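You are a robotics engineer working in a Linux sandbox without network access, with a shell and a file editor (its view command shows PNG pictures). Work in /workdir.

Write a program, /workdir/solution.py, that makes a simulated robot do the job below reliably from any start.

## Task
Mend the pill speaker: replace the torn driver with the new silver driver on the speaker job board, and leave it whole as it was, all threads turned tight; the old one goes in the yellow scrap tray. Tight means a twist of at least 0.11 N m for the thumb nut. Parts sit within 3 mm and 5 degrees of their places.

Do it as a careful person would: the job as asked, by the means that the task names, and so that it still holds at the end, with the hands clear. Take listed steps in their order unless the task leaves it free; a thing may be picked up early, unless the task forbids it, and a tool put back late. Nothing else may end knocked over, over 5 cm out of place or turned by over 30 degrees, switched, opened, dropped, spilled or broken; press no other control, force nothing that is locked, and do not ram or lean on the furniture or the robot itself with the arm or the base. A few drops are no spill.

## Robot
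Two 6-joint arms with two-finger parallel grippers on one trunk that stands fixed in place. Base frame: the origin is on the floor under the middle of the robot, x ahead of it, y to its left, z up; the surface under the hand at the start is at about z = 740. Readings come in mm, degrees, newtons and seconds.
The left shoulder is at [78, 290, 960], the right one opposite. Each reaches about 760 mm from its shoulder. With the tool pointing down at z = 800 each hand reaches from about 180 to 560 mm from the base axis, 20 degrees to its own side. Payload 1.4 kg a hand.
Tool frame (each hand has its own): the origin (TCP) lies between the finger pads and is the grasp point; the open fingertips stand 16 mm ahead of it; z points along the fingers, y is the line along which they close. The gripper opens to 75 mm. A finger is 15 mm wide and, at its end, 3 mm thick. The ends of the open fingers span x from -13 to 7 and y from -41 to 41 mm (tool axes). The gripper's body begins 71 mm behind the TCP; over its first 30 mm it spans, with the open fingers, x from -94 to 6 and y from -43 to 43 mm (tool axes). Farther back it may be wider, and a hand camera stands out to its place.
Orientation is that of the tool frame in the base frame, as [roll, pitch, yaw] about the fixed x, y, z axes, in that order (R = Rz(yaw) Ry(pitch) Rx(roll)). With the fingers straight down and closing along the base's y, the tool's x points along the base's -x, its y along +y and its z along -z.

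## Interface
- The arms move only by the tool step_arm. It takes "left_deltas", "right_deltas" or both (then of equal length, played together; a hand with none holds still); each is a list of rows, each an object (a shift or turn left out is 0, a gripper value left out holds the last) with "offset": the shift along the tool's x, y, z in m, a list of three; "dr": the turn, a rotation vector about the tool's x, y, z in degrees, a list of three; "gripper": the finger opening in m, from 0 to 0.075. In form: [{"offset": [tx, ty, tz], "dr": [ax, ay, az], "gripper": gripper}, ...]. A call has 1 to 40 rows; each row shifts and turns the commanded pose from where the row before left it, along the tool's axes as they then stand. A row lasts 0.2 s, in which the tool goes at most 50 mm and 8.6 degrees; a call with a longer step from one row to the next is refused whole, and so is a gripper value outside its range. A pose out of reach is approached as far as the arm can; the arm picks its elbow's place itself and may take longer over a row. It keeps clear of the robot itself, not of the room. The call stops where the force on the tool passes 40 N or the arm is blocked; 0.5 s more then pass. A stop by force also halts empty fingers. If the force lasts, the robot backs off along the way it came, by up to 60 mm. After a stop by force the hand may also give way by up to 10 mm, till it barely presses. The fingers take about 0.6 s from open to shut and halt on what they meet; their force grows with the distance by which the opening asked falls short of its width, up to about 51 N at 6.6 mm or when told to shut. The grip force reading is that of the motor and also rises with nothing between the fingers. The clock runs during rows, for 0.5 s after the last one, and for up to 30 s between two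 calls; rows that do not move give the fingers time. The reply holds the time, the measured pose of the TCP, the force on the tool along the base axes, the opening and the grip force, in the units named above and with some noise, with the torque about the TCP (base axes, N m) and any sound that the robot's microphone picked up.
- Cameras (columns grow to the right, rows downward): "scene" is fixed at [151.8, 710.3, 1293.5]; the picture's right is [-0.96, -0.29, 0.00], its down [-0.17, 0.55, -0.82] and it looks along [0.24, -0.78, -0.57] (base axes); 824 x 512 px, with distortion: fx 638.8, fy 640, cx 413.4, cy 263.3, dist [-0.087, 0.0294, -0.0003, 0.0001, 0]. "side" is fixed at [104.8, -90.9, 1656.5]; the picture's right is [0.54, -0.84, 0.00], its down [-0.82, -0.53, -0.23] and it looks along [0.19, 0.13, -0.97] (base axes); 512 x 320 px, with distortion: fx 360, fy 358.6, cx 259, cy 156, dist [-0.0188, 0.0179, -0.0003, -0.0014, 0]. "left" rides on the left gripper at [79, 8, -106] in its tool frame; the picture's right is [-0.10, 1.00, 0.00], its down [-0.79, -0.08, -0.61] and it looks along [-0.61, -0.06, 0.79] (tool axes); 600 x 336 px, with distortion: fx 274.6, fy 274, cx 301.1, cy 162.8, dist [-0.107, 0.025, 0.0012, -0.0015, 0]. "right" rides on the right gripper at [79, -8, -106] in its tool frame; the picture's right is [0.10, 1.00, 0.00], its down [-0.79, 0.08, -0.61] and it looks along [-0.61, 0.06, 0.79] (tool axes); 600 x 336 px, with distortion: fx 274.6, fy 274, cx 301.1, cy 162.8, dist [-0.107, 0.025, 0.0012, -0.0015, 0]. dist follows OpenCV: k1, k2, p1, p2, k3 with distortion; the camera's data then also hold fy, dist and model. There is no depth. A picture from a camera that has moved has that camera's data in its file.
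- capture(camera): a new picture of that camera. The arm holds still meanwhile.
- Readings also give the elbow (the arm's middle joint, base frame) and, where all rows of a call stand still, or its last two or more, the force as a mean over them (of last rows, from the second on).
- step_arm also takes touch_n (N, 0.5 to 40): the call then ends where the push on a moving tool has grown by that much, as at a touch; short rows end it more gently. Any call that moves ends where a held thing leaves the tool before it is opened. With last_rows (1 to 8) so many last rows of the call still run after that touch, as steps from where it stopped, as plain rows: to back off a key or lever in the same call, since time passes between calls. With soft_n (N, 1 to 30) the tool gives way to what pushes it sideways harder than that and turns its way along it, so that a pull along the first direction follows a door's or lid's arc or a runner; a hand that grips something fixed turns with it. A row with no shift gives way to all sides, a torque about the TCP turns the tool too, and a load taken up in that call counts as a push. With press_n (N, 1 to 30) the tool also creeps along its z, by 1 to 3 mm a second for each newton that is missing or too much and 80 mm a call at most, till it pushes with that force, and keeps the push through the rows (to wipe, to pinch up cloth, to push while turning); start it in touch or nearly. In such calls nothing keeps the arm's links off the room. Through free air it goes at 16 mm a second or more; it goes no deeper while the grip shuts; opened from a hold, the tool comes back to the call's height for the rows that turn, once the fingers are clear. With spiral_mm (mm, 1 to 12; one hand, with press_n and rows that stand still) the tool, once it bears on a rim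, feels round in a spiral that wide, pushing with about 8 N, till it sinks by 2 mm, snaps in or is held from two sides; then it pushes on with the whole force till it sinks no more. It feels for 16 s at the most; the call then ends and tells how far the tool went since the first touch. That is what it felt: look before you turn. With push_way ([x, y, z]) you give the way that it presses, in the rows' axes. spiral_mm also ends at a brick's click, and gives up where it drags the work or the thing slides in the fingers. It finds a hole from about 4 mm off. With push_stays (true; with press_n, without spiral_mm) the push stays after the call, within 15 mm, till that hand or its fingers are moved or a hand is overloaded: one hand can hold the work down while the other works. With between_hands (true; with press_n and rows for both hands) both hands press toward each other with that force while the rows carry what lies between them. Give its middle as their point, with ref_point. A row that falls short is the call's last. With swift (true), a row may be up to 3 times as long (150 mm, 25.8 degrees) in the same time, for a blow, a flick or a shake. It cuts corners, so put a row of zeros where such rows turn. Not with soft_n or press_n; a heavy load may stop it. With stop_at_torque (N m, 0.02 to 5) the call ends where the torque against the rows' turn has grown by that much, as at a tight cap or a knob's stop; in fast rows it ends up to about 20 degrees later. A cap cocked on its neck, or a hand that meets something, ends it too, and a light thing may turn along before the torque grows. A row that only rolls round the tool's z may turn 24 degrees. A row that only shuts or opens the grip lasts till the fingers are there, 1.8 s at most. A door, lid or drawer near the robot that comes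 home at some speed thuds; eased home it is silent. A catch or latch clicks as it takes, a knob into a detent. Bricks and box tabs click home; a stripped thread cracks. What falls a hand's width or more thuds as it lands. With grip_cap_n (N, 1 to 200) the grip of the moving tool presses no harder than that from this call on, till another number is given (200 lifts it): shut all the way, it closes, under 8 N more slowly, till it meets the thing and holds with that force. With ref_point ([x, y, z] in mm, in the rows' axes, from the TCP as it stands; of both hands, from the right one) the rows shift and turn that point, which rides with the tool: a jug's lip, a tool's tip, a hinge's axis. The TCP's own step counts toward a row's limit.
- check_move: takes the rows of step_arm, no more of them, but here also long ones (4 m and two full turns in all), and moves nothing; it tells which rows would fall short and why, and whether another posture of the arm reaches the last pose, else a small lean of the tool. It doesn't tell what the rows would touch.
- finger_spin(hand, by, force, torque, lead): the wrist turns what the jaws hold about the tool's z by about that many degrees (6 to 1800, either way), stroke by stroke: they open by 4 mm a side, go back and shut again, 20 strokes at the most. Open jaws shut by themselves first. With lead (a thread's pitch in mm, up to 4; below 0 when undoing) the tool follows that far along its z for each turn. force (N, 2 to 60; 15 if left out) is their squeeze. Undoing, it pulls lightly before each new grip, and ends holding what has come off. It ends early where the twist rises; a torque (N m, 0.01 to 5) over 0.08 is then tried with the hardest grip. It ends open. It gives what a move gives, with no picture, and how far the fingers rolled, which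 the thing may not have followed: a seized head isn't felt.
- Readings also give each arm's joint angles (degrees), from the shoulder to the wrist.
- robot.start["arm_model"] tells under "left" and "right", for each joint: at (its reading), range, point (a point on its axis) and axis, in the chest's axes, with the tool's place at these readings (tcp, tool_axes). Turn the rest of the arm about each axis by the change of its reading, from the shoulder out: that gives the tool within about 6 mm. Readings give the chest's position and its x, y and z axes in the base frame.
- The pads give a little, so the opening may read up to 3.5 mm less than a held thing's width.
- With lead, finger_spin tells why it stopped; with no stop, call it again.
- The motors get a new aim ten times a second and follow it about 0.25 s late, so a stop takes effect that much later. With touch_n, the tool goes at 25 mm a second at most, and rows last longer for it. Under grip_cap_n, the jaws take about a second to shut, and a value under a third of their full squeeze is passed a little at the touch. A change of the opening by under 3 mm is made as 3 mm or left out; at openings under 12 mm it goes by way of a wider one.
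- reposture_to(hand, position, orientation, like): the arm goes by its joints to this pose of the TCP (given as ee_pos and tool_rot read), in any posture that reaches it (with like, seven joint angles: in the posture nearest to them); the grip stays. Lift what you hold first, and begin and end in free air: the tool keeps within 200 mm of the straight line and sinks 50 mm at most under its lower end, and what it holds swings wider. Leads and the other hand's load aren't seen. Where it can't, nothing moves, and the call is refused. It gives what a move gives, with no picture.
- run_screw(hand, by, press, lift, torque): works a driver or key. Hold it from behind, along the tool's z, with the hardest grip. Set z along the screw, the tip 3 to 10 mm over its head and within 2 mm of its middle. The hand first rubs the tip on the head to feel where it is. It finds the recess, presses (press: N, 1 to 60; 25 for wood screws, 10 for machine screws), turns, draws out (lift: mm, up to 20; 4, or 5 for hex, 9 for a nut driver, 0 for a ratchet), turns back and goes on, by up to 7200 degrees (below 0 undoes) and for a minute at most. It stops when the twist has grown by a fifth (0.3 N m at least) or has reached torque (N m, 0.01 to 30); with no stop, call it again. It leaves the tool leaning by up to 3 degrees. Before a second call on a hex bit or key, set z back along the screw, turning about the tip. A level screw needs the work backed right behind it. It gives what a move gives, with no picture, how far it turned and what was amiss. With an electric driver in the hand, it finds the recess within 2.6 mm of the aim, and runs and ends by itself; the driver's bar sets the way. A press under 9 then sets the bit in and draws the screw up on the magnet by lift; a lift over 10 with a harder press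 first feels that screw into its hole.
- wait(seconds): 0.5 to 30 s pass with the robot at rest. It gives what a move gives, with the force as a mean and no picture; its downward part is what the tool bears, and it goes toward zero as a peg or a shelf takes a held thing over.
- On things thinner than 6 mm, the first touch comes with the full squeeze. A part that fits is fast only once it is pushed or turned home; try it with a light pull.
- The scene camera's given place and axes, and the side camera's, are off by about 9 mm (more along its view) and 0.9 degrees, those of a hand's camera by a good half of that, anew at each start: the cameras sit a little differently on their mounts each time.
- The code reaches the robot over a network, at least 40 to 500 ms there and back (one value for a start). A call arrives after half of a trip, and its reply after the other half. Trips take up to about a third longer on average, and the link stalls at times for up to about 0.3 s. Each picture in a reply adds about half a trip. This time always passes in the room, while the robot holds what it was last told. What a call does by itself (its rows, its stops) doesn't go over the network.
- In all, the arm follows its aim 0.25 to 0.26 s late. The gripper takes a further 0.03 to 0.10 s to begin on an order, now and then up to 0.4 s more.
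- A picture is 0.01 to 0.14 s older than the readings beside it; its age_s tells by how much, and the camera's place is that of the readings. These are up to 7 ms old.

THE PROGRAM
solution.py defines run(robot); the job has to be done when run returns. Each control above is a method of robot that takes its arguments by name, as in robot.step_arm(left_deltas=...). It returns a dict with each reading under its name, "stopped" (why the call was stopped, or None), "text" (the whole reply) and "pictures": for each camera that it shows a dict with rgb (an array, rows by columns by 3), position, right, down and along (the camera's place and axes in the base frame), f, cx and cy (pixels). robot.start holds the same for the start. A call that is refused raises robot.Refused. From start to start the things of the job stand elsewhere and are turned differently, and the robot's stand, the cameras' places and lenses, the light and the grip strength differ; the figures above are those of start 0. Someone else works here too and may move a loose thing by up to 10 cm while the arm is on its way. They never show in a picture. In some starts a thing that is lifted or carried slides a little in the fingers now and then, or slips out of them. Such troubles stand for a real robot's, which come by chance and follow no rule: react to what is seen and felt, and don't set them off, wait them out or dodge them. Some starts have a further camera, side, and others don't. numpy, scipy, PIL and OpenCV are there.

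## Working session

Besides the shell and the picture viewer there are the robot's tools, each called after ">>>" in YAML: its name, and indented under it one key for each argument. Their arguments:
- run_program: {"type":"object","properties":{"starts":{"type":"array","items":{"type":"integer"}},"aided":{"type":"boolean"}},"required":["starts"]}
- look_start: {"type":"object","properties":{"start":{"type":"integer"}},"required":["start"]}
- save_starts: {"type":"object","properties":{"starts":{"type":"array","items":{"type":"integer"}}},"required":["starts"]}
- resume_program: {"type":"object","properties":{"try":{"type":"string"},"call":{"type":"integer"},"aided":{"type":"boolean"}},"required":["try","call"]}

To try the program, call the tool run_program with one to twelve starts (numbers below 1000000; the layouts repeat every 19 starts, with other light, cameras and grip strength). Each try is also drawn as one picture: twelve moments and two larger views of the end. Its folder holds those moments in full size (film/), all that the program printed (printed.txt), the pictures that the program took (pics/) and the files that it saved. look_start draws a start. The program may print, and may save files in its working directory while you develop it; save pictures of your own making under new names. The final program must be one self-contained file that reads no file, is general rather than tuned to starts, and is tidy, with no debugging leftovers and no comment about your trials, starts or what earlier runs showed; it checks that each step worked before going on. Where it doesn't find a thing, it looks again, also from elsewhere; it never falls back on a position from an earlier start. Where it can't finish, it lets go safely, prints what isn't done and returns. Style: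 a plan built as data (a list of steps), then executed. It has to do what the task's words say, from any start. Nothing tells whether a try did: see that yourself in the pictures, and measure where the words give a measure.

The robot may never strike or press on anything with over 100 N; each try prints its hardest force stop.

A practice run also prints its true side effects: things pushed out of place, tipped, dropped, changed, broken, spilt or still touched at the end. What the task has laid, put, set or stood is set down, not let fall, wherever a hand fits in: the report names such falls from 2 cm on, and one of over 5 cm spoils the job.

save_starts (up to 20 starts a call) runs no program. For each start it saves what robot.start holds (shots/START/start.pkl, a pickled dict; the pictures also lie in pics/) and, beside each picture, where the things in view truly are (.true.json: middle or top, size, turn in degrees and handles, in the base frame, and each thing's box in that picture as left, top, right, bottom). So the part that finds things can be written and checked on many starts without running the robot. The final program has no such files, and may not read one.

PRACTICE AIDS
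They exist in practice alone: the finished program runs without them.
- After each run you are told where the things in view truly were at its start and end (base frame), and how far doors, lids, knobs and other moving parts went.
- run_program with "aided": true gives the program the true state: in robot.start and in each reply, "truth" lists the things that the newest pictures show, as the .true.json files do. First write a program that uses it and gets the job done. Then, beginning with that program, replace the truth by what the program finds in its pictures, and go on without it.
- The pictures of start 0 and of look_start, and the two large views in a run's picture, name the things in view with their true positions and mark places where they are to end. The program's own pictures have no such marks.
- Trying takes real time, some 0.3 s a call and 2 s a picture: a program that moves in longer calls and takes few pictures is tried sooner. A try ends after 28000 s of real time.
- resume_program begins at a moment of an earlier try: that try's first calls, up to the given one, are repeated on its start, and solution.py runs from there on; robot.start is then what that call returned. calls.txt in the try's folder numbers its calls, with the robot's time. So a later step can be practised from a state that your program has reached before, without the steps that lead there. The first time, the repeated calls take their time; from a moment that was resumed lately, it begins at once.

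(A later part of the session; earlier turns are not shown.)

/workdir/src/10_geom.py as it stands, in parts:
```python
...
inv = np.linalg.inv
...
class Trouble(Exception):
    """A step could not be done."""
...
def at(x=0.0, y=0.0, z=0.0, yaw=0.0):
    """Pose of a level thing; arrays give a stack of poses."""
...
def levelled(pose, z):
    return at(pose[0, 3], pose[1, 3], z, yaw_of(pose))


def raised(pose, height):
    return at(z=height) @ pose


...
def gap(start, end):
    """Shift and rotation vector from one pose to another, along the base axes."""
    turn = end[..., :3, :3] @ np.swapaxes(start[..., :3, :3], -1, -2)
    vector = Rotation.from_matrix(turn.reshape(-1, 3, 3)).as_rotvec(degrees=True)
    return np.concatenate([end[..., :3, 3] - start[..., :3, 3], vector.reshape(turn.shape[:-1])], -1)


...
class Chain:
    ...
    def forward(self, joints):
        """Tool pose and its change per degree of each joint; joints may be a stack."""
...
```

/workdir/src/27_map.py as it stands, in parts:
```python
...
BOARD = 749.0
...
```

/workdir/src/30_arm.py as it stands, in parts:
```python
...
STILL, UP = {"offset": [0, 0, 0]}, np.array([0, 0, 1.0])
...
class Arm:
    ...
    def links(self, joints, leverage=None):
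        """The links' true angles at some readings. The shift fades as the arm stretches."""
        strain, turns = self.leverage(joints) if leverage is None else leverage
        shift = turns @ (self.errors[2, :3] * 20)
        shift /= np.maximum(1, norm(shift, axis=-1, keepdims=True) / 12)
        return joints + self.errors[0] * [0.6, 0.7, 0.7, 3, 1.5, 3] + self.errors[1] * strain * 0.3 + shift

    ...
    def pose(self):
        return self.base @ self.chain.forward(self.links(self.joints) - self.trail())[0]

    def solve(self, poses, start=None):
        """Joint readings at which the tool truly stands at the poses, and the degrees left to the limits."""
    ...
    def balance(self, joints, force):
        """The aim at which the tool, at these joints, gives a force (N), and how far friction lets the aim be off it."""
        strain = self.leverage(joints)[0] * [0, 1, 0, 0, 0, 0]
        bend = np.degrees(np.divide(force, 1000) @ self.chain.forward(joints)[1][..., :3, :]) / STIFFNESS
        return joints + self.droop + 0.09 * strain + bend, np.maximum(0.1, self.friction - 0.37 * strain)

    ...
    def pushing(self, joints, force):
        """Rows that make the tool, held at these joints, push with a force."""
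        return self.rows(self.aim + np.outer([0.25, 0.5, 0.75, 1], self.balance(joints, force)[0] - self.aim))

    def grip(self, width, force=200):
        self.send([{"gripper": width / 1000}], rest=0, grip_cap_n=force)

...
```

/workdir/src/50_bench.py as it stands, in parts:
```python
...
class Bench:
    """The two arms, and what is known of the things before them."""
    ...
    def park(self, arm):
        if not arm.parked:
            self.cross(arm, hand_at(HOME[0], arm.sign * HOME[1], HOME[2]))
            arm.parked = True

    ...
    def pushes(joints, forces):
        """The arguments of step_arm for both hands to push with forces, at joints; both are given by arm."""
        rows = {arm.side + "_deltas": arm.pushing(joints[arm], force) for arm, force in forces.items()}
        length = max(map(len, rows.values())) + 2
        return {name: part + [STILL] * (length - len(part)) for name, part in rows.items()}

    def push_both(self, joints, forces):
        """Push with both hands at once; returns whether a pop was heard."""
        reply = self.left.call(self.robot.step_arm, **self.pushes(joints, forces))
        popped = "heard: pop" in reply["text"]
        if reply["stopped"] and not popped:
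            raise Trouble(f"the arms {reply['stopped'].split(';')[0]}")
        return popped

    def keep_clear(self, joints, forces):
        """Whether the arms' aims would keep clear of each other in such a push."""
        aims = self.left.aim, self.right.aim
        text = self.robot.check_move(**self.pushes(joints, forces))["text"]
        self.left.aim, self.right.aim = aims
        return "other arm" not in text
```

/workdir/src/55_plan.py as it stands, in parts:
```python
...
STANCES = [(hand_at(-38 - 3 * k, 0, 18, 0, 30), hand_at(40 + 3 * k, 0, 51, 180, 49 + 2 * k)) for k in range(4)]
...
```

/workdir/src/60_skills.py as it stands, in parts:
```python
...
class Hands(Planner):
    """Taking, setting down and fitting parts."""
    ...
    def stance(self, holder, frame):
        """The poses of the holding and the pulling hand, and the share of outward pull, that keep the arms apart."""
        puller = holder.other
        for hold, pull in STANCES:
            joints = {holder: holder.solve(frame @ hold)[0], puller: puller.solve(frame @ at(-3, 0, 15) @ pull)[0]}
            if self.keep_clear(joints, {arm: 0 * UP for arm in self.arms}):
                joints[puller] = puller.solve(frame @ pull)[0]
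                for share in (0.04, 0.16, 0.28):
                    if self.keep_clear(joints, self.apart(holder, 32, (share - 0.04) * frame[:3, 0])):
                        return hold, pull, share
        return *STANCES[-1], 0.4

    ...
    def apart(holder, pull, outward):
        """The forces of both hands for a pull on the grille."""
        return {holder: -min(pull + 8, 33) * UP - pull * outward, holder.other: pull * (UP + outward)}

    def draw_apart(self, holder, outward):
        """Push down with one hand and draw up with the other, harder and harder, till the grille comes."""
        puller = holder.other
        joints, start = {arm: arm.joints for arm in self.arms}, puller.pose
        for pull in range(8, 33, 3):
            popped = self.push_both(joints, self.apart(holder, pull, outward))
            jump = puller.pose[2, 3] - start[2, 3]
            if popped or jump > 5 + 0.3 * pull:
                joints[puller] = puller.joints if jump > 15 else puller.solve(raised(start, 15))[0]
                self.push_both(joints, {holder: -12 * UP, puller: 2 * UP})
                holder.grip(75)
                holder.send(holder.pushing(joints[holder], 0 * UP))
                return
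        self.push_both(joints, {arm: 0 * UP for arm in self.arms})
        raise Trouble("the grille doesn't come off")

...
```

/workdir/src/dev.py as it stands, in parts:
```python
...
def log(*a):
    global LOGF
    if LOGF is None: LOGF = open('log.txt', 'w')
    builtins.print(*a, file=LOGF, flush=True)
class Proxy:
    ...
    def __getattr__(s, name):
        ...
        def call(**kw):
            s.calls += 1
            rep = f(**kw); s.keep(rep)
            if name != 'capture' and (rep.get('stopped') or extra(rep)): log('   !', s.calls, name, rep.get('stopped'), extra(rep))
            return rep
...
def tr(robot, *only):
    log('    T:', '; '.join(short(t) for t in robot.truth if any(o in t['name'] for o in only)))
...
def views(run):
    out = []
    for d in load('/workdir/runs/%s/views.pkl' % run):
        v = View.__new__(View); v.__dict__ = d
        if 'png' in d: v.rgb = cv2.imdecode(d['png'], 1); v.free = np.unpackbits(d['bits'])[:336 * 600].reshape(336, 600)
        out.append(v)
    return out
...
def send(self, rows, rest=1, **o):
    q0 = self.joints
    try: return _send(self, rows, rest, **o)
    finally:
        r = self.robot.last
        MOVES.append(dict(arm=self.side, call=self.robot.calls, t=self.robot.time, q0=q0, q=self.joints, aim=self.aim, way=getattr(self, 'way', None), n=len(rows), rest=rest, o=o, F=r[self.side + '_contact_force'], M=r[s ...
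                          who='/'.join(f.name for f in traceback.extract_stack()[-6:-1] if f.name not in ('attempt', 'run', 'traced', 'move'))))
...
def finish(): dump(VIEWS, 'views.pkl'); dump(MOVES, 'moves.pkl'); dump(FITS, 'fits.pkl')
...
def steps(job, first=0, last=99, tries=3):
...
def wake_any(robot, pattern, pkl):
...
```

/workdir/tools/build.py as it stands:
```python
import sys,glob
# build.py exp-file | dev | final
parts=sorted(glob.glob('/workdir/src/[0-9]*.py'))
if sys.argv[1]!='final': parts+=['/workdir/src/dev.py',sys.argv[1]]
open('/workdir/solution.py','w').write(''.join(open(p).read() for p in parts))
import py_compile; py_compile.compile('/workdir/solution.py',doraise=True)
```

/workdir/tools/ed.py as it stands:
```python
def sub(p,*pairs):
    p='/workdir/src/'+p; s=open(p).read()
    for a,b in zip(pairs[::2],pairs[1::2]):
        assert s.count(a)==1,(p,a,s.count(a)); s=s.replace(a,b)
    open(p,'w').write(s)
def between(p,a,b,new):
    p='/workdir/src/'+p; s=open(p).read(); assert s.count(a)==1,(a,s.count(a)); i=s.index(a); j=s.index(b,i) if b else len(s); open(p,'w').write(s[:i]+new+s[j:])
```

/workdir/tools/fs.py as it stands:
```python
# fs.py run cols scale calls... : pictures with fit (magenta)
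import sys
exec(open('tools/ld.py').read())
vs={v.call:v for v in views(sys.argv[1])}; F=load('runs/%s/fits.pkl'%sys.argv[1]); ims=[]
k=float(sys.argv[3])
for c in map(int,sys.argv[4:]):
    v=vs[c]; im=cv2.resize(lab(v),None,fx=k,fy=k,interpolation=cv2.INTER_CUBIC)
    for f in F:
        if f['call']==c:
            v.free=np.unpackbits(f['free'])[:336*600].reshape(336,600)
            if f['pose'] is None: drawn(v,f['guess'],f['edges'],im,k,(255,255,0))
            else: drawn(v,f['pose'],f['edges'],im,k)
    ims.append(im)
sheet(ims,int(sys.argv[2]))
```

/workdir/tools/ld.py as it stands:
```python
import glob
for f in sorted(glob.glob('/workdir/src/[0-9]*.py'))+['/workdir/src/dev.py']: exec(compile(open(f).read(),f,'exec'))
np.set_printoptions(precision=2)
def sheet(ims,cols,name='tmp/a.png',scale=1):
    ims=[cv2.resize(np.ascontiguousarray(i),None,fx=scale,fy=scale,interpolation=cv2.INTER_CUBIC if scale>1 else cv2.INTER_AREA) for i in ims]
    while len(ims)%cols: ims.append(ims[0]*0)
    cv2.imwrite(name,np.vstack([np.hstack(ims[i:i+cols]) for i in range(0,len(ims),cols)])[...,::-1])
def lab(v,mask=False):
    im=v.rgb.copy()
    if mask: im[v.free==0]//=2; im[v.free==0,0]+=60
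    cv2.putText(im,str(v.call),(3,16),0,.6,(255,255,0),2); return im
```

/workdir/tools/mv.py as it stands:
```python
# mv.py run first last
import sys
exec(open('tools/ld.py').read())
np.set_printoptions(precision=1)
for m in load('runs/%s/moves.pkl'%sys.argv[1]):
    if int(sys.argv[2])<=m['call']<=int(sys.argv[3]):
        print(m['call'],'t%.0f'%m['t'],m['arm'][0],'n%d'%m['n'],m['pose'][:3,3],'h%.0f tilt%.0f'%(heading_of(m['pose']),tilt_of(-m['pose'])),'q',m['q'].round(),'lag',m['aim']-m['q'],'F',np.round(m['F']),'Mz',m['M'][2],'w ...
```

```bash
cd /workdir && cat src/55_plan.py
```

```text
# ---------------------------------------------------------------- choosing places, arms and grasps

Way = namedtuple("Way", "ease arm grasp pose")
# The two hands at the grille, in the speaker's frame: as close together as they can be, and farther apart.
STANCES = [(hand_at(-38 - 3 * k, 0, 18, 0, 30), hand_at(40 + 3 * k, 0, 51, 180, 49 + 2 * k)) for k in range(4)]
(HOLD, PULL), HOLD_OUT, PULL_OUT = STANCES[0], at(-35, 0, 65), at(30, 0, 40)


def effort(start, poses):
    """What a carry from a pose to each of some poses costs, in units of ease."""
    return norm(poses[:, :2, 3] - start[:2, 3], axis=1) / 80 + abs(wrapped(yaw_of(poses) - yaw_of(start))) / 60


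class Planner(Eyes):
    """Where the speaker is worked on, where its parts wait, and which hand takes them how."""

    def __init__(self, robot):
        super().__init__(robot)
        self.pending = [self.parts[name] for name in ("grille", "gasket", "plate", "torn driver", "new driver",
                                                      "first nut", "second nut")]     # these may yet need a spot

    def spots(self, part, blocks):
        """The free poses for a part on the board, and the room round each."""
        (pose, half), step = self.board, 15 if part.long else 20
        grid = np.meshgrid(*(np.arange(-size, size, step) for size in half), np.arange(0, 360, 15 if part.long else 30))
        poses, (spine, radius) = pose @ at(grid[0].ravel(), grid[1].ravel(), 0, grid[2].ravel()), part.spine()
        points = placed_all(poses, spine)
        room = np.minimum(self.room(points, blocks) - radius, self.inside(points).min(-1) - radius + 12)
        return poses[room > 4], room[room > 4]

    def ways(self, part, poses, host=None):
        """For each arm and grasp that can hold a part at one of the poses, in a host or on the board: the best."""
        blocks, housed, found = self.blocks(part, host), host is self.speaker, {}
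        for arm in [self.worker] if housed else self.arms:
            for heading in part.headings:
                for lean in (0,) if housed else (0, 15, 28):
                    grasp = part.grasp(heading, lean)
                    ease = self.reach(arm, poses @ grasp, blocks, part.opening, part.hover) - lean / 4
                    if housed and "driver" in part.name:
                        ease[abs(wrapped(heading_of(poses @ grasp) - yaw_of(host.pose), 180)) > 45] = -90
                    if ease.max() > -10:
                        found[arm.side, heading, lean] = Way(ease.max(), arm, grasp, poses[ease.argmax()])
        return found

    def takers(self, part):
        """The ways of taking a part from where it is."""
        if part is self.grille and part.seated:
            _, holder, frame = self.pull()
            return {"pull": Way(EASY, holder.other, inv(self.where(part)) @ frame @ PULL, None)}
        return self.ways(part, self.where(part)[None], self.speaker if self.housed(part) else None)

    def givers(self, part):
        """The ways of bringing a part to where it belongs in the end."""
        if part.name == "torn driver":
            return self.ways(part, self.tray.pose @ at(z=4, yaw=np.arange(0, 360, 30)), self.tray)
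        seat = self.parts["torn driver"].seat if part.seat is None else part.seat
        turns = [0] if part.long else np.arange(0, 360, 90)
        return self.ways(part, self.speaker.pose @ seat @ at(yaw=turns), self.speaker)

    def resting_place(self, part, takers, givers):
        """The best spot that one of the takers reaches and one of the givers too, as a way; None if there is none."""
        blocks = self.blocks(part, kept=True)
        spots, room = self.spots(part, blocks)
        if not (len(spots) and takers and givers):
            return None
        tables = {}
        for key, way in {**takers, **givers}.items():
            tables[key] = self.reach(way.arm, spots @ way.grasp, blocks, part.opening, part.hover)
        there, onward = (np.array([np.minimum(way.ease, tables[key]) for key, way in ways.items()])
                         for ways in (takers, givers))
        ease = np.minimum(room, np.minimum(there.max(0), onward.max(0)))
        costs = effort(self.where(part), spots) + (0 if part.spot is None else effort(part.spot, spots).clip(0, 1.5))
        best = (ease + (room.clip(0, 45) + there.max(0) + onward.max(0)) / 8 - costs).argmax()
        way = list(takers.values())[there[:, best].argmax()]
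        return way._replace(ease=ease[best], pose=spots[best]) if ease[best] > -10 else None

    @staticmethod
    def direct(takers, givers):
        """The best way that both takes a part and brings it to its place, or None."""
        shared = [way._replace(ease=min(way.ease, takers[key].ease)) for key, way in givers.items() if key in takers]
        return max(shared, key=lambda way: way.ease, default=None)

    def allot(self, order):
        """Keep a spot for each part that will need one, in that order; returns the ease of the tightest."""
        routes = [(part, self.takers(part), self.givers(part)) for part in order]
        for _ in range(2):
            eases = [EASY]
            for part, takers, givers in routes:
                way = self.direct(takers, givers) if "driver" in part.name else None
                if way is None or way.ease < 6:
                    way = self.resting_place(part, takers, givers)
                    part.spot = None if way is None else way.pose
                    eases.append(-90 if way is None else way.ease if part.long else way.ease + 10)
                else:
                    part.spot = None
            if min(eases) >= EASY - 2 or min(eases) < -10:
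                break
        return min(eases)

    def keep_spots(self, spots=None):
        for part in self.pending:
            part.spot = spots and spots[part.name]

    def kept_spots(self):
        return {part.name: part.spot for part in self.pending}

    def reallot(self):
        """See that the kept spots still do, else allot them anew in other orders; returns the ease of the tightest."""
        long, small = ([part for part in self.pending if part.long == kind] for kind in (True, False))
        results = [(self.allot(self.pending), self.kept_spots())]
        for order in permutations(long):
            if results[-1][0] > 6:
                break
            self.keep_spots()
            results.append((self.allot([*order, *small]), self.kept_spots()))
        ease, spots = max(results, key=lambda result: result[0])
        self.keep_spots(spots)
        return ease

    def pulls(self, places):
        """For either arm as the holder: the ease of drawing the grille off at each place, and the frames for it."""
        blocks = self.blocks(self.speaker)
        for holder in self.arms:
            frames = places @ at(yaw=180 * (places[:, 1, 0] * holder.sign > 0))
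            eases = [self.reach(holder, frames @ HOLD, blocks), self.reach(holder, frames @ HOLD_OUT @ HOLD, blocks) + 6,
                     self.reach(holder.other, frames @ PULL, blocks, hover=60),
                     self.reach(holder.other, frames @ PULL_OUT @ PULL, blocks) + 6]
            yield np.min(eases, 0), holder, frames

    def pull(self):
        options = [(ease[0], holder, frames[0]) for ease, holder, frames in self.pulls(self.speaker.pose[None])]
        return max(options, key=lambda option: (option[0] > 0) * (30 * (option[1] is self.holder) + option[0]))

    def carries(self, places):
        """For each place, the best way of carrying the speaker there, and its ease."""
        speaker, blocks = self.speaker, self.blocks(self.speaker)
        ways = [way for way in self.takers(speaker).values() if way.arm.learned]
        table = np.array([np.minimum(way.ease, self.reach(way.arm, places @ way.grasp, blocks, hover=speaker.hover))
                          for way in ways] + [np.full(len(places), -90)])
        return [(ways + [None])[index] for index in table.argmax(0)], table.max(0)

    def choose_place(self):
        """Choose the place for the speaker, the arm that works in it, and the spots for its parts."""
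        start, blocks = self.speaker.pose, self.blocks(self.speaker)
        places, room = self.spots(self.speaker, blocks)
        near = abs(wrapped(yaw_of(places) - yaw_of(start))) < 70
        places, room = np.vstack([start[None], places[near]]), np.r_[EASY, room[near]]
        costs = effort(start, places) + 3 * (np.arange(len(places)) > 0)
        room[1:] = np.minimum(room[1:], self.carries(places[1:])[1] + 12)
        studs = placed_all(places, np.array([[x, 0, 63] for x in STUDS])).reshape(-1, 3)
        pulls = [(ease, holder) for ease, holder, _ in self.pulls(places)] if self.grille in self.pending else [(EASY, None)]
        options = []
        for worker in self.arms:
            sweeps = self.reach(worker, hand_at(*studs.T, worker.bearing(studs)), blocks, 36, 47).reshape(-1, 2).min(1)
            for ease, holder in pulls:
                ease = np.minimum(np.minimum(room, sweeps), ease)
                options += [(ease[k] - costs[k], ease[k], k, worker, holder) for k in np.nonzero(ease > 3)[0]]
        tried = []
        for bound, ease, k, self.worker, self.holder in sorted(options, key=lambda option: -option[0]):
            if len(tried) == 14 or tried and bound < max(item[0] for item in tried) + 1:
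                break
            if not any(effort(place, places[k:k + 1])[0] < 0.6 and roles == (self.worker, self.holder)
                       for _, place, roles, _ in tried):
                self.speaker.pose = places[k]
                self.keep_spots()
                ease = min(ease, self.allot(self.pending))
                tried.append((ease - costs[k], places[k], (self.worker, self.holder), self.kept_spots()))
        self.speaker.pose = start
        if not tried:
            raise Trouble("there is no room to work on the speaker")
        _, place, (self.worker, self.holder), spots = max(tried, key=lambda item: item[0])
        self.keep_spots(spots)
        return place
```

```bash
cd /workdir && cat exp/e27.py; for s in 10 17 18 13 16; do grep "==== s04" runs/055_start$s/log.txt; done; grep -n "" runs/055_start10/calls.txt | sed -n '150,160p' | cut -c1-250; cat >> src/dev.py <<'EOF'
_push_both = Bench.push_both
def push_both(self, joints, forces):
    try: return _push_both(self, joints, forces)
    finally:
        if isinstance(self.robot, Proxy): log('      c%d push' % self.robot.calls, *['%s F%s at %s w%.1f' % (a.side[0], f, gap(a.base @ a.chain.forward(a.links(joints[a]))[0], a.pose), a.width) for a, f in forces.items()])
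Bench.push_both = push_both
EOF
cat > exp/e29.py <<'EOF'
def run(robot):
    b = wake_any(robot, '055*', 's04'); robot = b.robot
    def t():
        robot.capture(camera='scene'); tr(robot, 'housing', 'grille')
    old = Bench.push_both
    def pb(self, joints, forces):
        r = old(self, joints, forces)
        if r or pb.on: t(); pb.on = True
        return r
    pb.on = False
    Bench.push_both = pb
    steps(b, 4, 5, tries=1)
EOF
python tools/build.py exp/e29.py
```

```text
def run(robot):
    b = wake_any(robot, '045*', 's04'); robot = b.robot
    def show(what):
        rep = robot.capture(camera='scene')
        log(what, *[x for a in b.arms for x in (a.side[0], a.pose[:3, 3], 'lean %.1f' % tilt_of(-a.pose), 'f%.0f' % robot.last[a.side + '_finger_force'])], *[short(t) for t in robot.truth if 'pill' in t['name']])
    push = b.push_both
    def pb(joints, forces):
        pop = push(joints, forces)
        if pop or b.popped: b.popped = True; show('push')
        return pop
    b.push_both = pb; b.popped = False
    mv = Arm.move
    def move(self, *a, **k):
        try: mv(self, *a, **k)
        finally:
            if b.popped: show('move ' + self.side[0])
    Arm.move = move
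    try:
        b.set_aside(b.pull_grille()); print('done')
    except Trouble as e: print(e)
    del b.push_both; finish()
==== s04 call 134 t 327 cpu 40
==== s04 call 137 t 297 cpu 46
==== s04 call 132 t 290 cpu 69
==== s04 call 134 t 297 cpu 58
==== s04 call 118 t 230 cpu 34
150:150 381.4 s step_arm
151:151 383.2 s step_arm
152:152 385.4 s step_arm
153:153 387.5 s step_arm
154:154 389.6 s step_arm
155:155 391.8 s step_arm
156:156 394.1 s step_arm
157:157 395.5 s step_arm
158:158 397.5 s step_arm
159:159 400.3 s step_arm
160:160 404.8 s step_arm
```

>>> resume_program:
  try: "055_start10"
  call: 134
  aided: true

```text
start 10: the program ran to its end; ended at 427 s after 41 calls; force stops 0; side effects: none; picture: runs/056_start10/film.png
truly, at the start (base frame, mm): pill speaker housing middle [415.0, 349.0, 776.0], turned -94.0 degrees; silver driver middle [577.0, 414.0, 762.0], turned -157.0 degrees; pill speaker grille middle [415.0, 349.0, 790.0], turned -94.0 degrees; yellow scrap tray top [558.0, 112.0, 753.0], turned -45.0 degrees; parts rest middle [369.0, 158.0, 756.0], turned -89.0 degrees; speaker job board middle [464.0, 160.0, 744.0], turned -89.0 degrees; scrap tray middle [558.0, 112.0, 759.0], turned 135.0 degrees; solder reel middle [331.0, -240.0, 754.0], turned -85.0 degrees; solder reel middle [331.0, -326.0, 754.0], turned -94.0 degrees
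truly, at the end (base frame, mm): pill speaker housing middle [373.0, 10.0, 776.0], turned -119.0 degrees; silver driver middle [577.0, 414.0, 762.0], turned -157.0 degrees; silver driver middle [350.0, -31.0, 775.0], turned -119.0 degrees; driver gasket middle [373.0, 10.0, 787.0], turned -119.0 degrees; clamp plate middle [373.0, 10.0, 796.0], turned -119.0 degrees; thumb nut middle [419.0, 92.0, 799.0], turned -119.0 degrees; thumb nut middle [328.0, -71.0, 799.0], turned -119.0 degrees; pill speaker grille middle [468.0, 309.0, 768.0], turned -59.0 degrees; torn driver middle [397.0, 52.0, 775.0], turned -119.0 degrees; yellow scrap tray top [558.0, 112.0, 753.0], turned -45.0 degrees; speaker job board middle [464.0, 160.0, 744.0], turned -89.0 degrees; parts rest middle [369.0, 158.0, 756.0], turned -89.0 degrees; solder reel middle [331.0, -326.0, 754.0], turned -94.0 degrees; solder reel middle [331.0, -240.0, 754.0], turned -85.0 degrees; flux tin middle [331.0, -410.0, 755.0], turned -90.0 degrees; scrap tray middle [558.0, 112.0, 759.0], turned 135.0 degrees
woke 055_start10 134 0.5
DONE call 175 t 426.0
```

>>> resume_program:
  try: "055_start18"
  call: 132
  aided: true

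```text
start 18: the program ran to its end; ended at 356 s after 27 calls; force stops 0; side effects: pill grille is still touched; picture: runs/057_start18/film.png
truly, at the start (base frame, mm): pill speaker housing middle [422.0, 134.0, 776.0], turned -74.0 degrees; silver driver middle [435.0, 400.0, 762.0], turned 168.0 degrees; pill speaker grille middle [422.0, 134.0, 790.0], turned -74.0 degrees; yellow scrap tray top [378.0, -88.0, 753.0], turned 90.0 degrees; speaker job board middle [318.0, 147.0, 744.0], turned -90.0 degrees; scrap tray middle [378.0, -88.0, 759.0], turned -90.0 degrees; parts rest middle [223.0, 147.0, 756.0], turned -90.0 degrees; solder reel middle [181.0, -240.0, 754.0], turned -85.0 degrees; speaker leaflet middle [623.0, 139.0, 873.0], turned -90.0 degrees; solder reel middle [181.0, -326.0, 754.0], turned -94.0 degrees; wooden caddy middle [421.0, -330.0, 762.0], turned -90.0 degrees; blue cloth middle [597.0, 484.0, 762.0], its own corners [[616.0, 422.0, 741.0], [535.0, 392.0, 758.0], [568.0, 547.0, 741.0], [738.0, 439.0, 760.0]], 19% lying open
truly, at the end (base frame, mm): pill speaker housing middle [424.0, 172.0, 779.0], turned -89.0 degrees; silver driver middle [435.0, 400.0, 762.0], turned 168.0 degrees; pill speaker grille middle [425.0, 172.0, 793.0], turned -89.0 degrees; yellow scrap tray top [378.0, -88.0, 753.0], turned 90.0 degrees; speaker job board middle [318.0, 147.0, 744.0], turned -90.0 degrees; speaker leaflet middle [623.0, 139.0, 873.0], turned -90.0 degrees; parts rest middle [223.0, 147.0, 756.0], turned -90.0 degrees; solder reel middle [181.0, -326.0, 754.0], turned -94.0 degrees; solder reel middle [181.0, -240.0, 754.0], turned -85.0 degrees; wooden caddy middle [421.0, -330.0, 762.0], turned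 -90.0 degrees; scrap tray middle [378.0, -88.0, 759.0], turned -90.0 degrees; blue cloth middle [597.0, 484.0, 762.0], its own corners [[616.0, 422.0, 741.0], [535.0, 392.0, 758.0], [568.0, 547.0, 741.0], [738.0, 439.0, 760.0]], 19% lying open
woke 055_start18 132 0.7
    trouble: the housing comes up with the grille
FAILED at 4 pull the grille off call 159
```

```bash
cd /workdir && for r in 056_start10 057_start18; do grep -E "push|T:|heard|TROUB" runs/$r/log.txt | cut -c1-230 | head -24; echo; done; python tools/fs.py 057_start18 3 0.55 149 150 151 152 153 154 2>&1 | tail -3; ls runs/057_start18/pics | tail; ls runs/057_start18/film
```

```text
      c149 push r F[ -0.2  -0.3 -16. ] at [-1.3 -2.3 -1.4 -0.6  0.1  0.1] w57.8 l F[0.2 0.3 8. ] at [ 0.5  0.2  1.5 -0.1 -0.2  0.1] w57.1
      c150 push r F[ -0.2  -0.4 -19. ] at [-1.8 -3.4 -1.9 -0.9  0.3  0.1] w57.8 l F[ 0.2  0.4 11. ] at [ 0.8 -0.3  2.1 -0.1 -0.3  0. ] w57.1
      c151 push r F[ -0.3  -0.5 -22. ] at [-2.2 -3.8 -2.3 -1.1  0.3  0.1] w57.8 l F[ 0.3  0.5 14. ] at [ 1.7 -0.1  2.7 -0.2 -0.4  0.2] w57.1
      c152 push r F[ -0.3  -0.6 -25. ] at [-3.6 -6.6 -3.9 -1.4  0.6 -0.1] w57.8 l F[ 0.3  0.6 17. ] at [ 1.1 -0.3  3.2 -0.3 -0.3  0.1] w57.1
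      c153 push r F[ -0.4  -0.7 -28. ] at [-4.7 -8.2 -7.5 -1.8  1.  -0.1] w57.8 l F[ 0.4  0.7 20. ] at [ 1.6 -0.8  3.7 -0.3 -0.4  0.1] w57.1
      c154 push r F[ -0.4  -0.8 -31. ] at [-5.1 -8.6 -8.  -1.9  1.  -0. ] w57.8 l F[ 0.4  0.8 23. ] at [ 2.7 -1.4  4.4 -0.5 -0.6  0.2] w57.1
   ! 155 step_arm None ['heard: pop']
      c155 push r F[ -0.5  -0.9 -33. ] at [-5.1 -9.1 -8.6 -2.1  1.  -0.1] w57.8 l F[ 0.5  0.9 26. ] at [ 2.2 -2.1 11.7 -0.8 -0.7  0.2] w57.1
    T: housing [373.0, 11.0, 776.0] -119.0 0; grille [371.0, 7.0, 814.0] -119.0 11
      c157 push r F[ -0.  -0. -12.] at [-0.5 -1.3 -0.7 -0.3  0.   0. ] w57.8 l F[0. 0. 2.] at [-3.2 -6.  15.  -1.9  0.6  0.2] w57.1
    T: housing [373.0, 11.0, 776.0] -119.0 0; grille [371.0, 7.0, 814.0] -119.0 11
    T: housing [373.0, 10.0, 776.0] -119.0 0; silv [577.0, 414.0, 762.0] -157.0 0; silv [350.0, -31.0, 775.0] -119.0 0; gasket [373.0, 10.0, 787.0] -119.0 0; plate [373.0, 10.0, 796.0] -119.0 0; nut [419.0, 92.0, 799.0] -119.0 0; 

      c148 push r F[  0.   -0.3 -16. ] at [-1.1 -3.4 -3.7 -0.6  0.6 -0.1] w57.9 l F[-0.   0.3  8. ] at [ 0.3  1.4  0.9 -0.1 -0.   0.1] w57.3
      c149 push r F[  0.   -0.4 -19. ] at [-2.4 -3.3 -4.6 -0.6  0.7  0. ] w57.9 l F[-0.   0.4 11. ] at [ 0.9  1.9  1.3 -0.1 -0.1  0.2] w57.3
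   ! 150 step_arm None ['heard: pop']
      c150 push r F[  0.   -0.6 -22. ] at [-4.2 -3.8 -6.5 -0.9  1.   0.2] w57.9 l F[-0.   0.6 14. ] at [ 1.3  1.   1.9 -0.2 -0.2  0.1] w57.3
    T: housing [431.0, 165.0, 776.0] -89.0 0; grille [431.0, 165.0, 791.0] -89.0 0
      c152 push r F[ -0.  -0. -12.] at [-1.5 -1.5 -2.2 -0.3  0.4  0.1] w57.9 l F[0. 0. 2.] at [ -0.9  -0.1 -14.    0.1   0.3  -0. ] w57.3
    T: housing [431.0, 165.0, 777.0] -89.0 0; grille [431.0, 165.0, 791.0] -89.0 0
   TROUBLE the housing comes up with the grille  @ _run_code:88/<module>:75/take_out:1901/pull_grille:1725

    v=vs[c]; im=cv2.resize(lab(v),None,fx=k,fy=k,interpolation=cv2.INTER_CUBIC)
      ~~^^^
KeyError: 149
160_right.json
160_right.png
164_left.json
164_left.png
182_scene.json
182_scene.png
184_scene.json
184_scene.png
00_0s.png
01_19s.png
02_38s.png
03_58s.png
04_83s.png
05_104s.png
06_159s.png
07_195s.png
08_234s.png
09_283s.png
10_334s.png
11_356s.png
```

```bash
cd /workdir && grep -E "^   !|TROUB|pull_g" runs/055_start16/log.txt | sed -n 6,30p | cut -c1-210; cat > tmp/e.py <<'EOF'
exec(open('tools/ed.py').read())
sub('50_bench.py',
'''        """Push with both hands at once; returns whether a pop was heard."""
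        reply = self.left.call(self.robot.step_arm, **self.pushes(joints, forces))
        popped = "heard: pop" in reply["text"]
        if reply["stopped"] and not popped:
            raise Trouble(f"the arms {reply['stopped'].split(';')[0]}")
        return popped
''',
'''        """Push with both hands at once; returns what was heard."""
        reply = self.left.call(self.robot.step_arm, **self.pushes(joints, forces))
        heard = reply["text"].partition("heard: ")[2].partition("\\n")[0]
        if reply["stopped"] and "pop" not in heard:
            raise Trouble(f"the arms {reply['stopped'].split(';')[0]}")
        return heard
''')
sub('60_skills.py',
'''            popped = self.push_both(joints, self.apart(holder, pull, outward))
            jump = puller.pose[2, 3] - start[2, 3]
            if popped or jump > 5 + 0.3 * pull:
                joints[puller] = puller.joints if jump > 15 else puller.solve(raised(start, 15))[0]
                self.push_both(joints, {holder: -12 * UP, puller: 2 * UP})
                holder.grip(75)
                holder.send(holder.pushing(joints[holder], 0 * UP))
                return
''',
'''            heard = self.push_both(joints, self.apart(holder, pull, outward))
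            jump = puller.pose[2, 3] - start[2, 3]
            if "pop" in heard or jump > 5 + 0.3 * pull:
                eased = {**joints, puller: puller.joints if jump > 15 else puller.solve(raised(start, 15))[0]}
                if "snap" not in self.push_both(eased, {holder: -3 * UP, puller: 3 * UP}):
                    return holder.grip(75)
''')
EOF
python tmp/e.py; cat > exp/e30.py <<'EOF'
def run(robot):
    b = wake_any(robot, '055*', 's04'); robot = b.robot
    _, holder, frame = b.pull(); puller = holder.other
    b.park(b.left); b.park(b.right)
    frame = levelled(frame, BOARD)
    Z = 0 * UP
    for k, (hold, pull) in enumerate(STANCES):
        joints = {holder: holder.solve(frame @ hold)[0], puller: puller.solve(frame @ pull)[0]}
        row = []
        for share in (0.04, 0.16, 0.28, 0.4):
            s = ''
            for p in (20, 32):
                f = b.apart(holder, p, share * frame[:3, 0])
                s += ''.join('.' if b.keep_clear(joints, g) else 'X' for g in (f, {holder: Z, puller: f[puller]}, {holder: f[holder], puller: Z})) + ' '
            row.append(s)
        log('STANCE', k, '| '.join(row))
    for a in b.arms:
        f = b.apart(holder, 32, 0.04 * frame[:3, 0])[a]; q = joints[a]
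        log('AIM', a.side, 'holder' if a is holder else 'puller', gap(inv(frame) @ a.chain.forward(q)[0], inv(frame) @ a.chain.forward(a.balance(q, f)[0])[0]))
    finish()
EOF
python tools/build.py exp/e30.py
```

```text
   ! 140 step_arm stopped in row 2 (left hand): the arm was blocked (arm near the other arm); the commanded pose is now the measured one ['stopped in row 2 (left hand): the arm was blocked (arm near the other a
   TROUBLE the arms stopped in row 2 (left hand): the arm was blocked (arm near the other arm)  @ take_out:1901/pull_grille:1715/draw_apart:1687/push_both:971
  pull_grille c172 t328
   ! 177 check_move None ['every row is in reach']
   ! 178 check_move None ['right hand would fall short: row 19 (row 19: the arm would meet the other arm; short by 6.0 mm and 1.0 degrees; another posture of the arm reaches the last pose)']
   ! 179 check_move None ['every row is in reach']
   ! 193 step_arm None ['right hand out of reach, approached as far as the arm can: row 2 (row 2: the arm would meet the other arm; short by 5.0 mm and 1.0 degrees)']
   ! 194 step_arm stopped in row 2 (left hand): the arm was blocked (arm near the other arm); the commanded pose is now the measured one ['stopped in row 2 (left hand): the arm was blocked (arm near the other a
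   TROUBLE the arms stopped in row 2 (left hand): the arm was blocked (arm near the other arm)  @ take_out:1901/pull_grille:1715/draw_apart:1687/push_both:971
  pull_grille c226 t424
   ! 231 check_move None ['every row is in reach']
   ! 232 check_move None ['right hand would fall short: row 19 (row 19: the arm would meet the other arm; short by 5.0 mm and 1.0 degrees; another posture of the arm reaches the last pose)']
   ! 233 check_move None ['every row is in reach']
   ! 248 step_arm None ['right hand out of reach, approached as far as the arm can: row 3 (row 3: the arm would meet the other arm; short by 5.0 mm and 1.0 degrees)']
   ! 249 step_arm None ['right hand out of reach, approached as far as the arm can: row 1 (row 1: the arm would meet the other arm; short by 6.0 mm and 1.0 degrees)']
   ! 250 step_arm None ['right hand out of reach, approached as far as the arm can: row 1 (row 1: the arm would meet the other arm; short by 7.0 mm and 1.0 degrees)']
   ! 251 step_arm None ['right hand out of reach, approached as far as the arm can: row 1 (row 1: the arm would meet the other arm; short by 5.0 mm and 1.0 degrees)']
   TROUBLE the grille doesn't come off  @ <module>:75/take_out:1901/pull_grille:1715/draw_apart:1696
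```

>>> resume_program:
  try: "055_start13"
  call: 134
  aided: true

```text
start 13: the program ran to its end; ended at 325 s after 97 calls; force stops 0; side effects: none; picture: runs/058_start13/film.png
truly, at the start (base frame, mm): pill speaker housing middle [408.0, 75.0, 776.0], turned -95.0 degrees; silver driver middle [417.0, 285.0, 762.0], turned 111.0 degrees; pill speaker grille middle [408.0, 75.0, 790.0], turned -95.0 degrees; yellow scrap tray top [287.0, -31.0, 753.0], turned -94.0 degrees; scrap tray middle [287.0, -31.0, 759.0], turned 86.0 degrees; speaker job board middle [309.0, 88.0, 744.0], turned -91.0 degrees; parts rest middle [214.0, 90.0, 756.0], turned -91.0 degrees; solder reel middle [181.0, -290.0, 754.0], turned -85.0 degrees; speaker leaflet middle [628.0, 60.0, 873.0], turned -90.0 degrees; solder reel middle [181.0, -376.0, 754.0], turned -94.0 degrees; wooden caddy middle [421.0, -380.0, 762.0], turned -90.0 degrees; flux tin middle [181.0, -460.0, 755.0], turned -90.0 degrees
truly, at the end (base frame, mm): pill speaker housing middle [402.0, 73.0, 776.0], turned -106.0 degrees; silver driver middle [417.0, 285.0, 762.0], turned 111.0 degrees; pill speaker grille middle [402.0, 73.0, 790.0], turned -106.0 degrees; yellow scrap tray top [287.0, -31.0, 753.0], turned -94.0 degrees; solder reel middle [181.0, -290.0, 754.0], turned -85.0 degrees; solder reel middle [181.0, -376.0, 754.0], turned -94.0 degrees; flux tin middle [181.0, -460.0, 755.0], turned -90.0 degrees; wooden caddy middle [421.0, -380.0, 762.0], turned -90.0 degrees; parts rest middle [214.0, 90.0, 756.0], turned -91.0 degrees; speaker job board middle [309.0, 88.0, 744.0], turned -91.0 degrees; scrap tray middle [287.0, -31.0, 759.0], turned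 86.0 degrees; blue cloth middle [597.0, 434.0, 762.0], its own corners [[616.0, 372.0, 741.0], [536.0, 342.0, 758.0], [568.0, 497.0, 741.0], [738.0, 389.0, 760.0]], 19% lying open
woke 055_start13 134 0.6
```

>>> resume_program:
  try: "055_start16"
  call: 118
  aided: true

```text
start 16: the program ran to its end; ended at 241 s after 97 calls; force stops 0; side effects: none; picture: runs/059_start16/film.png
truly, at the start (base frame, mm): pill speaker housing middle [273.0, 263.0, 776.0], turned -83.0 degrees; silver driver middle [367.0, 139.0, 762.0], turned -5.0 degrees; pill speaker grille middle [273.0, 263.0, 790.0], turned -83.0 degrees; yellow scrap tray top [412.0, -80.0, 753.0], turned 53.0 degrees; parts rest middle [246.0, 87.0, 756.0], turned -89.0 degrees; speaker job board middle [341.0, 88.0, 744.0], turned -89.0 degrees; scrap tray middle [412.0, -80.0, 759.0], turned -127.0 degrees; solder reel middle [231.0, -290.0, 754.0], turned -85.0 degrees; speaker leaflet middle [653.0, 75.0, 873.0], turned -90.0 degrees
truly, at the end (base frame, mm): pill speaker housing middle [290.0, 247.0, 776.0], turned -90.0 degrees; silver driver middle [367.0, 139.0, 762.0], turned -5.0 degrees; pill speaker grille middle [290.0, 247.0, 790.0], turned -90.0 degrees; yellow scrap tray top [412.0, -80.0, 753.0], turned 53.0 degrees; solder reel middle [231.0, -290.0, 754.0], turned -85.0 degrees; solder reel middle [231.0, -376.0, 754.0], turned -94.0 degrees; flux tin middle [231.0, -460.0, 755.0], turned -90.0 degrees; wooden caddy middle [471.0, -380.0, 762.0], turned -90.0 degrees; parts rest middle [246.0, 87.0, 756.0], turned -89.0 degrees; speaker job board middle [341.0, 88.0, 744.0], turned -89.0 degrees; scrap tray middle [412.0, -80.0, 759.0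], turned -127.0 degrees; blue cloth middle [647.0, 434.0, 762.0], its own corners [[666.0, 372.0, 741.0], [586.0, 341.0, 758.0], [618.0, 497.0, 741.0], [788.0, 389.0, 760.0]], 19% lying open
woke 055_start16 118 0.3
```

```bash
cd /workdir && grep -hE "^STANCE|^AIM" runs/058*/log.txt runs/059*/log.txt
```

```text
STANCE 0 .X. .X. | ... .X. | ... .X. | ... ... 
STANCE 1 X.. .X. | ... .X. | ... .X. | ... ... 
STANCE 2 ... .X. | ... ... | ... ... | ... ... 
STANCE 3 ... ... | ... .X. | ... ... | ... ... 
AIM left holder [-37.9 -77.1 -70.1 -15.1  11.2  -0.2]
AIM right puller [-74.8  33.7 227.4  24.3  36.6   6.9]
STANCE 0 XX. .X. | ... .X. | ... .X. | ... .X. 
STANCE 1 XX. ... | ... .X. | ... .X. | ... ... 
STANCE 2 ... ... | ... ... | ... ... | ... ... 
STANCE 3 ... ... | ... ... | ... ... | ... ... 
AIM left holder [-21.  -45.5 -27.1  -9.    8.   -0.4]
AIM right puller [-69.9  23.5 280.7  22.6  42.1   6. ]
```

```bash
cd /workdir && cat > tmp/e.py <<'EOF'
exec(open('tools/ed.py').read())
sub('60_skills.py',
'''            joints = {holder: holder.solve(frame @ hold)[0], puller: puller.solve(frame @ at(-3, 0, 15) @ pull)[0]}
            if self.keep_clear(joints, {arm: 0 * UP for arm in self.arms}):
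                joints[puller] = puller.solve(frame @ pull)[0]
                for share in (0.04, 0.16, 0.28):
                    if self.keep_clear(joints, self.apart(holder, 32, (share - 0.04) * frame[:3, 0])):
                        return hold, pull, share
''',
'''            joints = {holder: holder.solve(frame @ hold)[0], puller: puller.solve(frame @ at(-3) @ pull)[0]}
            for share in (0.04, 0.16, 0.28):
                way = UP + (share - 0.03) * frame[:3, 0]
                if all(self.keep_clear(joints, {holder: 0 * UP, puller: force * way}) for force in (32, 23, 14, 2)):
                    return hold, pull, share
''',
'''    @staticmethod
    def apart(holder, pull, outward):
        """The forces of both hands for a pull on the grille."""
        return {holder: -min(pull + 8, 33) * UP - pull * outward, holder.other: pull * (UP + outward)}

''', '',
'''self.push_both(joints, self.apart(holder, pull, outward))''',
'''self.push_both(joints, {holder: -min(pull + 8, 33) * UP - pull * outward, puller: pull * (UP + outward)})''')
sub('dev.py', """if name != 'capture' and""", """if name not in ('capture', 'check_move') and""")
EOF
python tmp/e.py; cat >> src/dev.py <<'EOF'
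_stance = Hands.stance
def stance(self, holder, frame):
    r = _stance(self, holder, frame); log('      stance', r[0][0, 3], r[2]); return r
Hands.stance = stance
EOF
awk '/==== s08/,/==== s09/' runs/055_start14/log.txt | cut -c1-200 | head -20;  awk '/==== s12/,/==== end/' runs/055_start14/log.txt | cut -c1-200 | head -50
```

```text
==== s08 call 271 t 583 cpu 68
# take the gasket out
  reallot c271 t583
    -> 12.014368616055663 cpu 0.5
  pick c271 t583 gasket left ease 12
      c273 l speaker  [430.8 248.3 750.3] 94.4 d [ 0.5 -0.   1.3  0.1  0.1  0.4] ag 0.79
      c277 l gasket (held)  [430.5 247.9 785.3] 94.2 d [-0.  -0.2 -1.   0.8  0.7 -0.2] ag 0.85
  put c278 t598 left [262.1 229.  749. ] 91
      c280 l gasket (held)  [260.1 230.1 770.3] 91.5 d [ 0.1 -0.2 -0.8 -0.5  0.1  0. ] ag 0.88
      c286 l gasket  [261.3 232.1 749.1] 91.6 d [0.3 0.1 0.1 0.1 0.  0.2] ag 0.79
    T: housing [430.0, 251.0, 776.0] -87.0 0; silv [344.0, 269.0, 762.0] 108.0 0; silv [433.0, 203.0, 775.0] -87.0 0; gasket [262.0, 238.0, 751.0] -90.0 0; plate [279.0, -124.0, 755.0] -45.0 0; nut [3
==== s09 call 286 t 611 cpu 70
==== s12 call 328 t 698 cpu 72
# put the gasket back
  reallot c328 t698
    -> 20 cpu 0.0
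  fit c328 t698 gasket
  pick c328 t698 gasket left ease 11
      c330 l gasket  [256.1 230.4 749.1] 91.7 d [-5.2 -1.6  0.   0.1  0.   0.1] ag 0.79
   TROUBLE the fingers missed the gasket  @ put_in:1930/fit:1636/fetch:1566/pick:1497/close_on:1511
  regroup c335 t715
      c335 reset left lag [-0.4  2.   1.2 -8.4  2.7 -1.2]
      c337 reset right lag [ 0.4 -0.1  0.3  0.2 -0.   0.6]
  search c339 t721 speaker
    -> True cpu 0.5 [429.9 250.  748. ] 94
  search c341 t726 grille
      c343 l grille  [387.3  51.5 748.4] 121.7 d [ 2.3 -1.7 -0.6 -0.1  0.3  0.2] ag 0.00
    -> True cpu 0.2 [387.3  51.5 748.4] 122
  search c343 t729 first nut
    -> True cpu 0.1 [323.8 339.1 749. ] 1
  search c345 t732 second nut
    -> True cpu 0.1 [475.7  67.5 748.9] -89
  search c347 t735 plate
    -> True cpu 3.8 [ 277.5 -128.7  747.2] 136
  search c352 t747 gasket
    -> True cpu 3.1 [209.3 217.8 748.8] 91
  search c357 t762 torn driver
    -> True cpu 0.5 [360.2 -83.7 749.5] -129
  survey c360 t768
  reallot c382 t800
    -> 20 cpu 0.0
  fit c382 t800 gasket
   TROUBLE no hand can bring the gasket to its place  @ <module>:75/put_in:1930/fit:1636/fetch:1572
  regroup c382 t800
      c382 reset left lag [-0.1  0.7 -0.7  0.5  0.4 -0.4]
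      c383 reset right lag [ 0.4 -1.1  1.2 -0.9 -0.5 -0.6]
  search c385 t803 speaker
    -> True cpu 0.6 [429.9 248.5 748.1] 94
  search c388 t809 grille
      c390 l grille  [387.   51.5 748.6] 121.7 d [-0.3  0.  -0.4 -0.1  0.3 -0. ] ag 0.00
    -> True cpu 0.2 [387.   51.5 748.6] 122
  search c390 t812 first nut
    -> True cpu 0.1 [324.4 337.7 749. ] 1
  search c392 t815 second nut
    -> True cpu 0.1 [474.9  65.3 748.9] -89
  search c394 t818 plate
    -> True cpu 1.9 [ 277.6 -128.3  748.1] 136
  search c397 t824 gasket
    -> True cpu 1.6 [208.1 217.4 749.4] 91
  search c400 t833 torn driver
    -> True cpu 0.5 [360.5 -83.4 749.6] -128
  survey c403 t841
```

```bash
cd /workdir && python tools/mv.py 055_start14 328 338 | cut -c1-220; python - <<'EOF'
import os; os.chdir('/workdir')
exec(open('tools/ld.py').read())
for v in views('055_start14'):
    if v.call>280 and v.call<360:
        t=[t for t in v.truth if 'gasket' in t['name']]
        if t: print(v.call, t[0]['centre'], t[0]['yaw'], t[0]['tilt']); 
EOF
python tools/fs.py 055_start14 2 0.9 286 330 352 357
```

```text
329 t702 l n9 [258.4 234.2 804.1] h-88 tilt1 q [ 30.   4. 145.  29.  90. -59.] lag [ 0.5  0.8  0.1 -0.7  0.7  0.9] F [0. 1. 2.] Mz -0.03 w 72.3 travel/cross 
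331 t704 l n7 [258.2 231.1 781.4] h-88 tilt0 q [ 30.   9. 147.  21.  89. -58.] lag [1.2 0.4 0.4 0.1 1.1 1.2] F [2. 0. 2.] Mz -0.05 w 72.3 fetch/pick/approach 
332 t706 l n7 [255.5 230.3 783.3] h-88 tilt0 q [ 31.   8. 147.  22.  90. -58.] lag [ 0.9  0.5  0.4 -0.1  0.9  1.1] F [0. 2. 2.] Mz -0.07 w 72.3 fetch/pick/approach 
333 t708 l n5 [252.9 231.6 768.9] h-88 tilt1 q [ 32.  12. 148.  18.  90. -57.] lag [ 0.6  2.9  1.2 -4.2  0.6  0.7] F [-0.  1. 22.] Mz 0.02 w 72.3 fetch/pick/onward 
334 t710 l n4 [253.2 231.8 769. ] h-88 tilt1 q [ 31.  12. 148.  18.  90. -58.] lag [-0.5  2.4  1.2 -4.2 -0.9 -0.7] F [-2. -2. 19.] Mz 0.16 w 72.3 fetch/pick 
335 t715 l n1 [229.7 233.2 768.3] h-88 tilt7 q [ 31.  12. 148.  23.  86. -57.] lag [-0.3  2.1  0.9 -8.3  2.7 -1.1] F [-3. -5. 22.] Mz 0.07 w 18.2 pick/close_on/grip 
337 t718 l n1 [234.1 231.6 770.7] h-88 tilt6 q [ 31.  12. 147.  23.  86. -57.] lag [-0.2  0.5  0.5 -0.3 -0.3 -0.1] F [-1. -1.  3.] Mz 0.01 w 13.9 free_hands/grip 
286 [262.0, 238.0, 751.0] -90.0 0
288 [262.0, 238.0, 751.0] -90.0 0
290 [262.0, 238.0, 751.0] -90.0 0
296 [262.0, 238.0, 751.0] -90.0 0
299 [262.0, 238.0, 751.0] -90.0 0
305 [262.0, 238.0, 751.0] -90.0 0
307 [262.0, 238.0, 751.0] -90.0 0
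312 [262.0, 238.0, 751.0] -90.0 0
315 [262.0, 238.0, 751.0] -90.0 0
322 [262.0, 238.0, 751.0] -90.0 0
328 [262.0, 238.0, 751.0] -90.0 0
330 [256.0, 237.0, 751.0] -90.0 0
341 [209.0, 225.0, 751.0] -89.0 0
343 [209.0, 225.0, 751.0] -89.0 0
345 [209.0, 225.0, 751.0] -89.0 0
347 [209.0, 225.0, 751.0] -89.0 0
350 [209.0, 225.0, 751.0] -89.0 0
352 [209.0, 225.0, 751.0] -89.0 0
355 [209.0, 225.0, 751.0] -89.0 0
357 [209.0, 225.0, 751.0] -89.0 0
```

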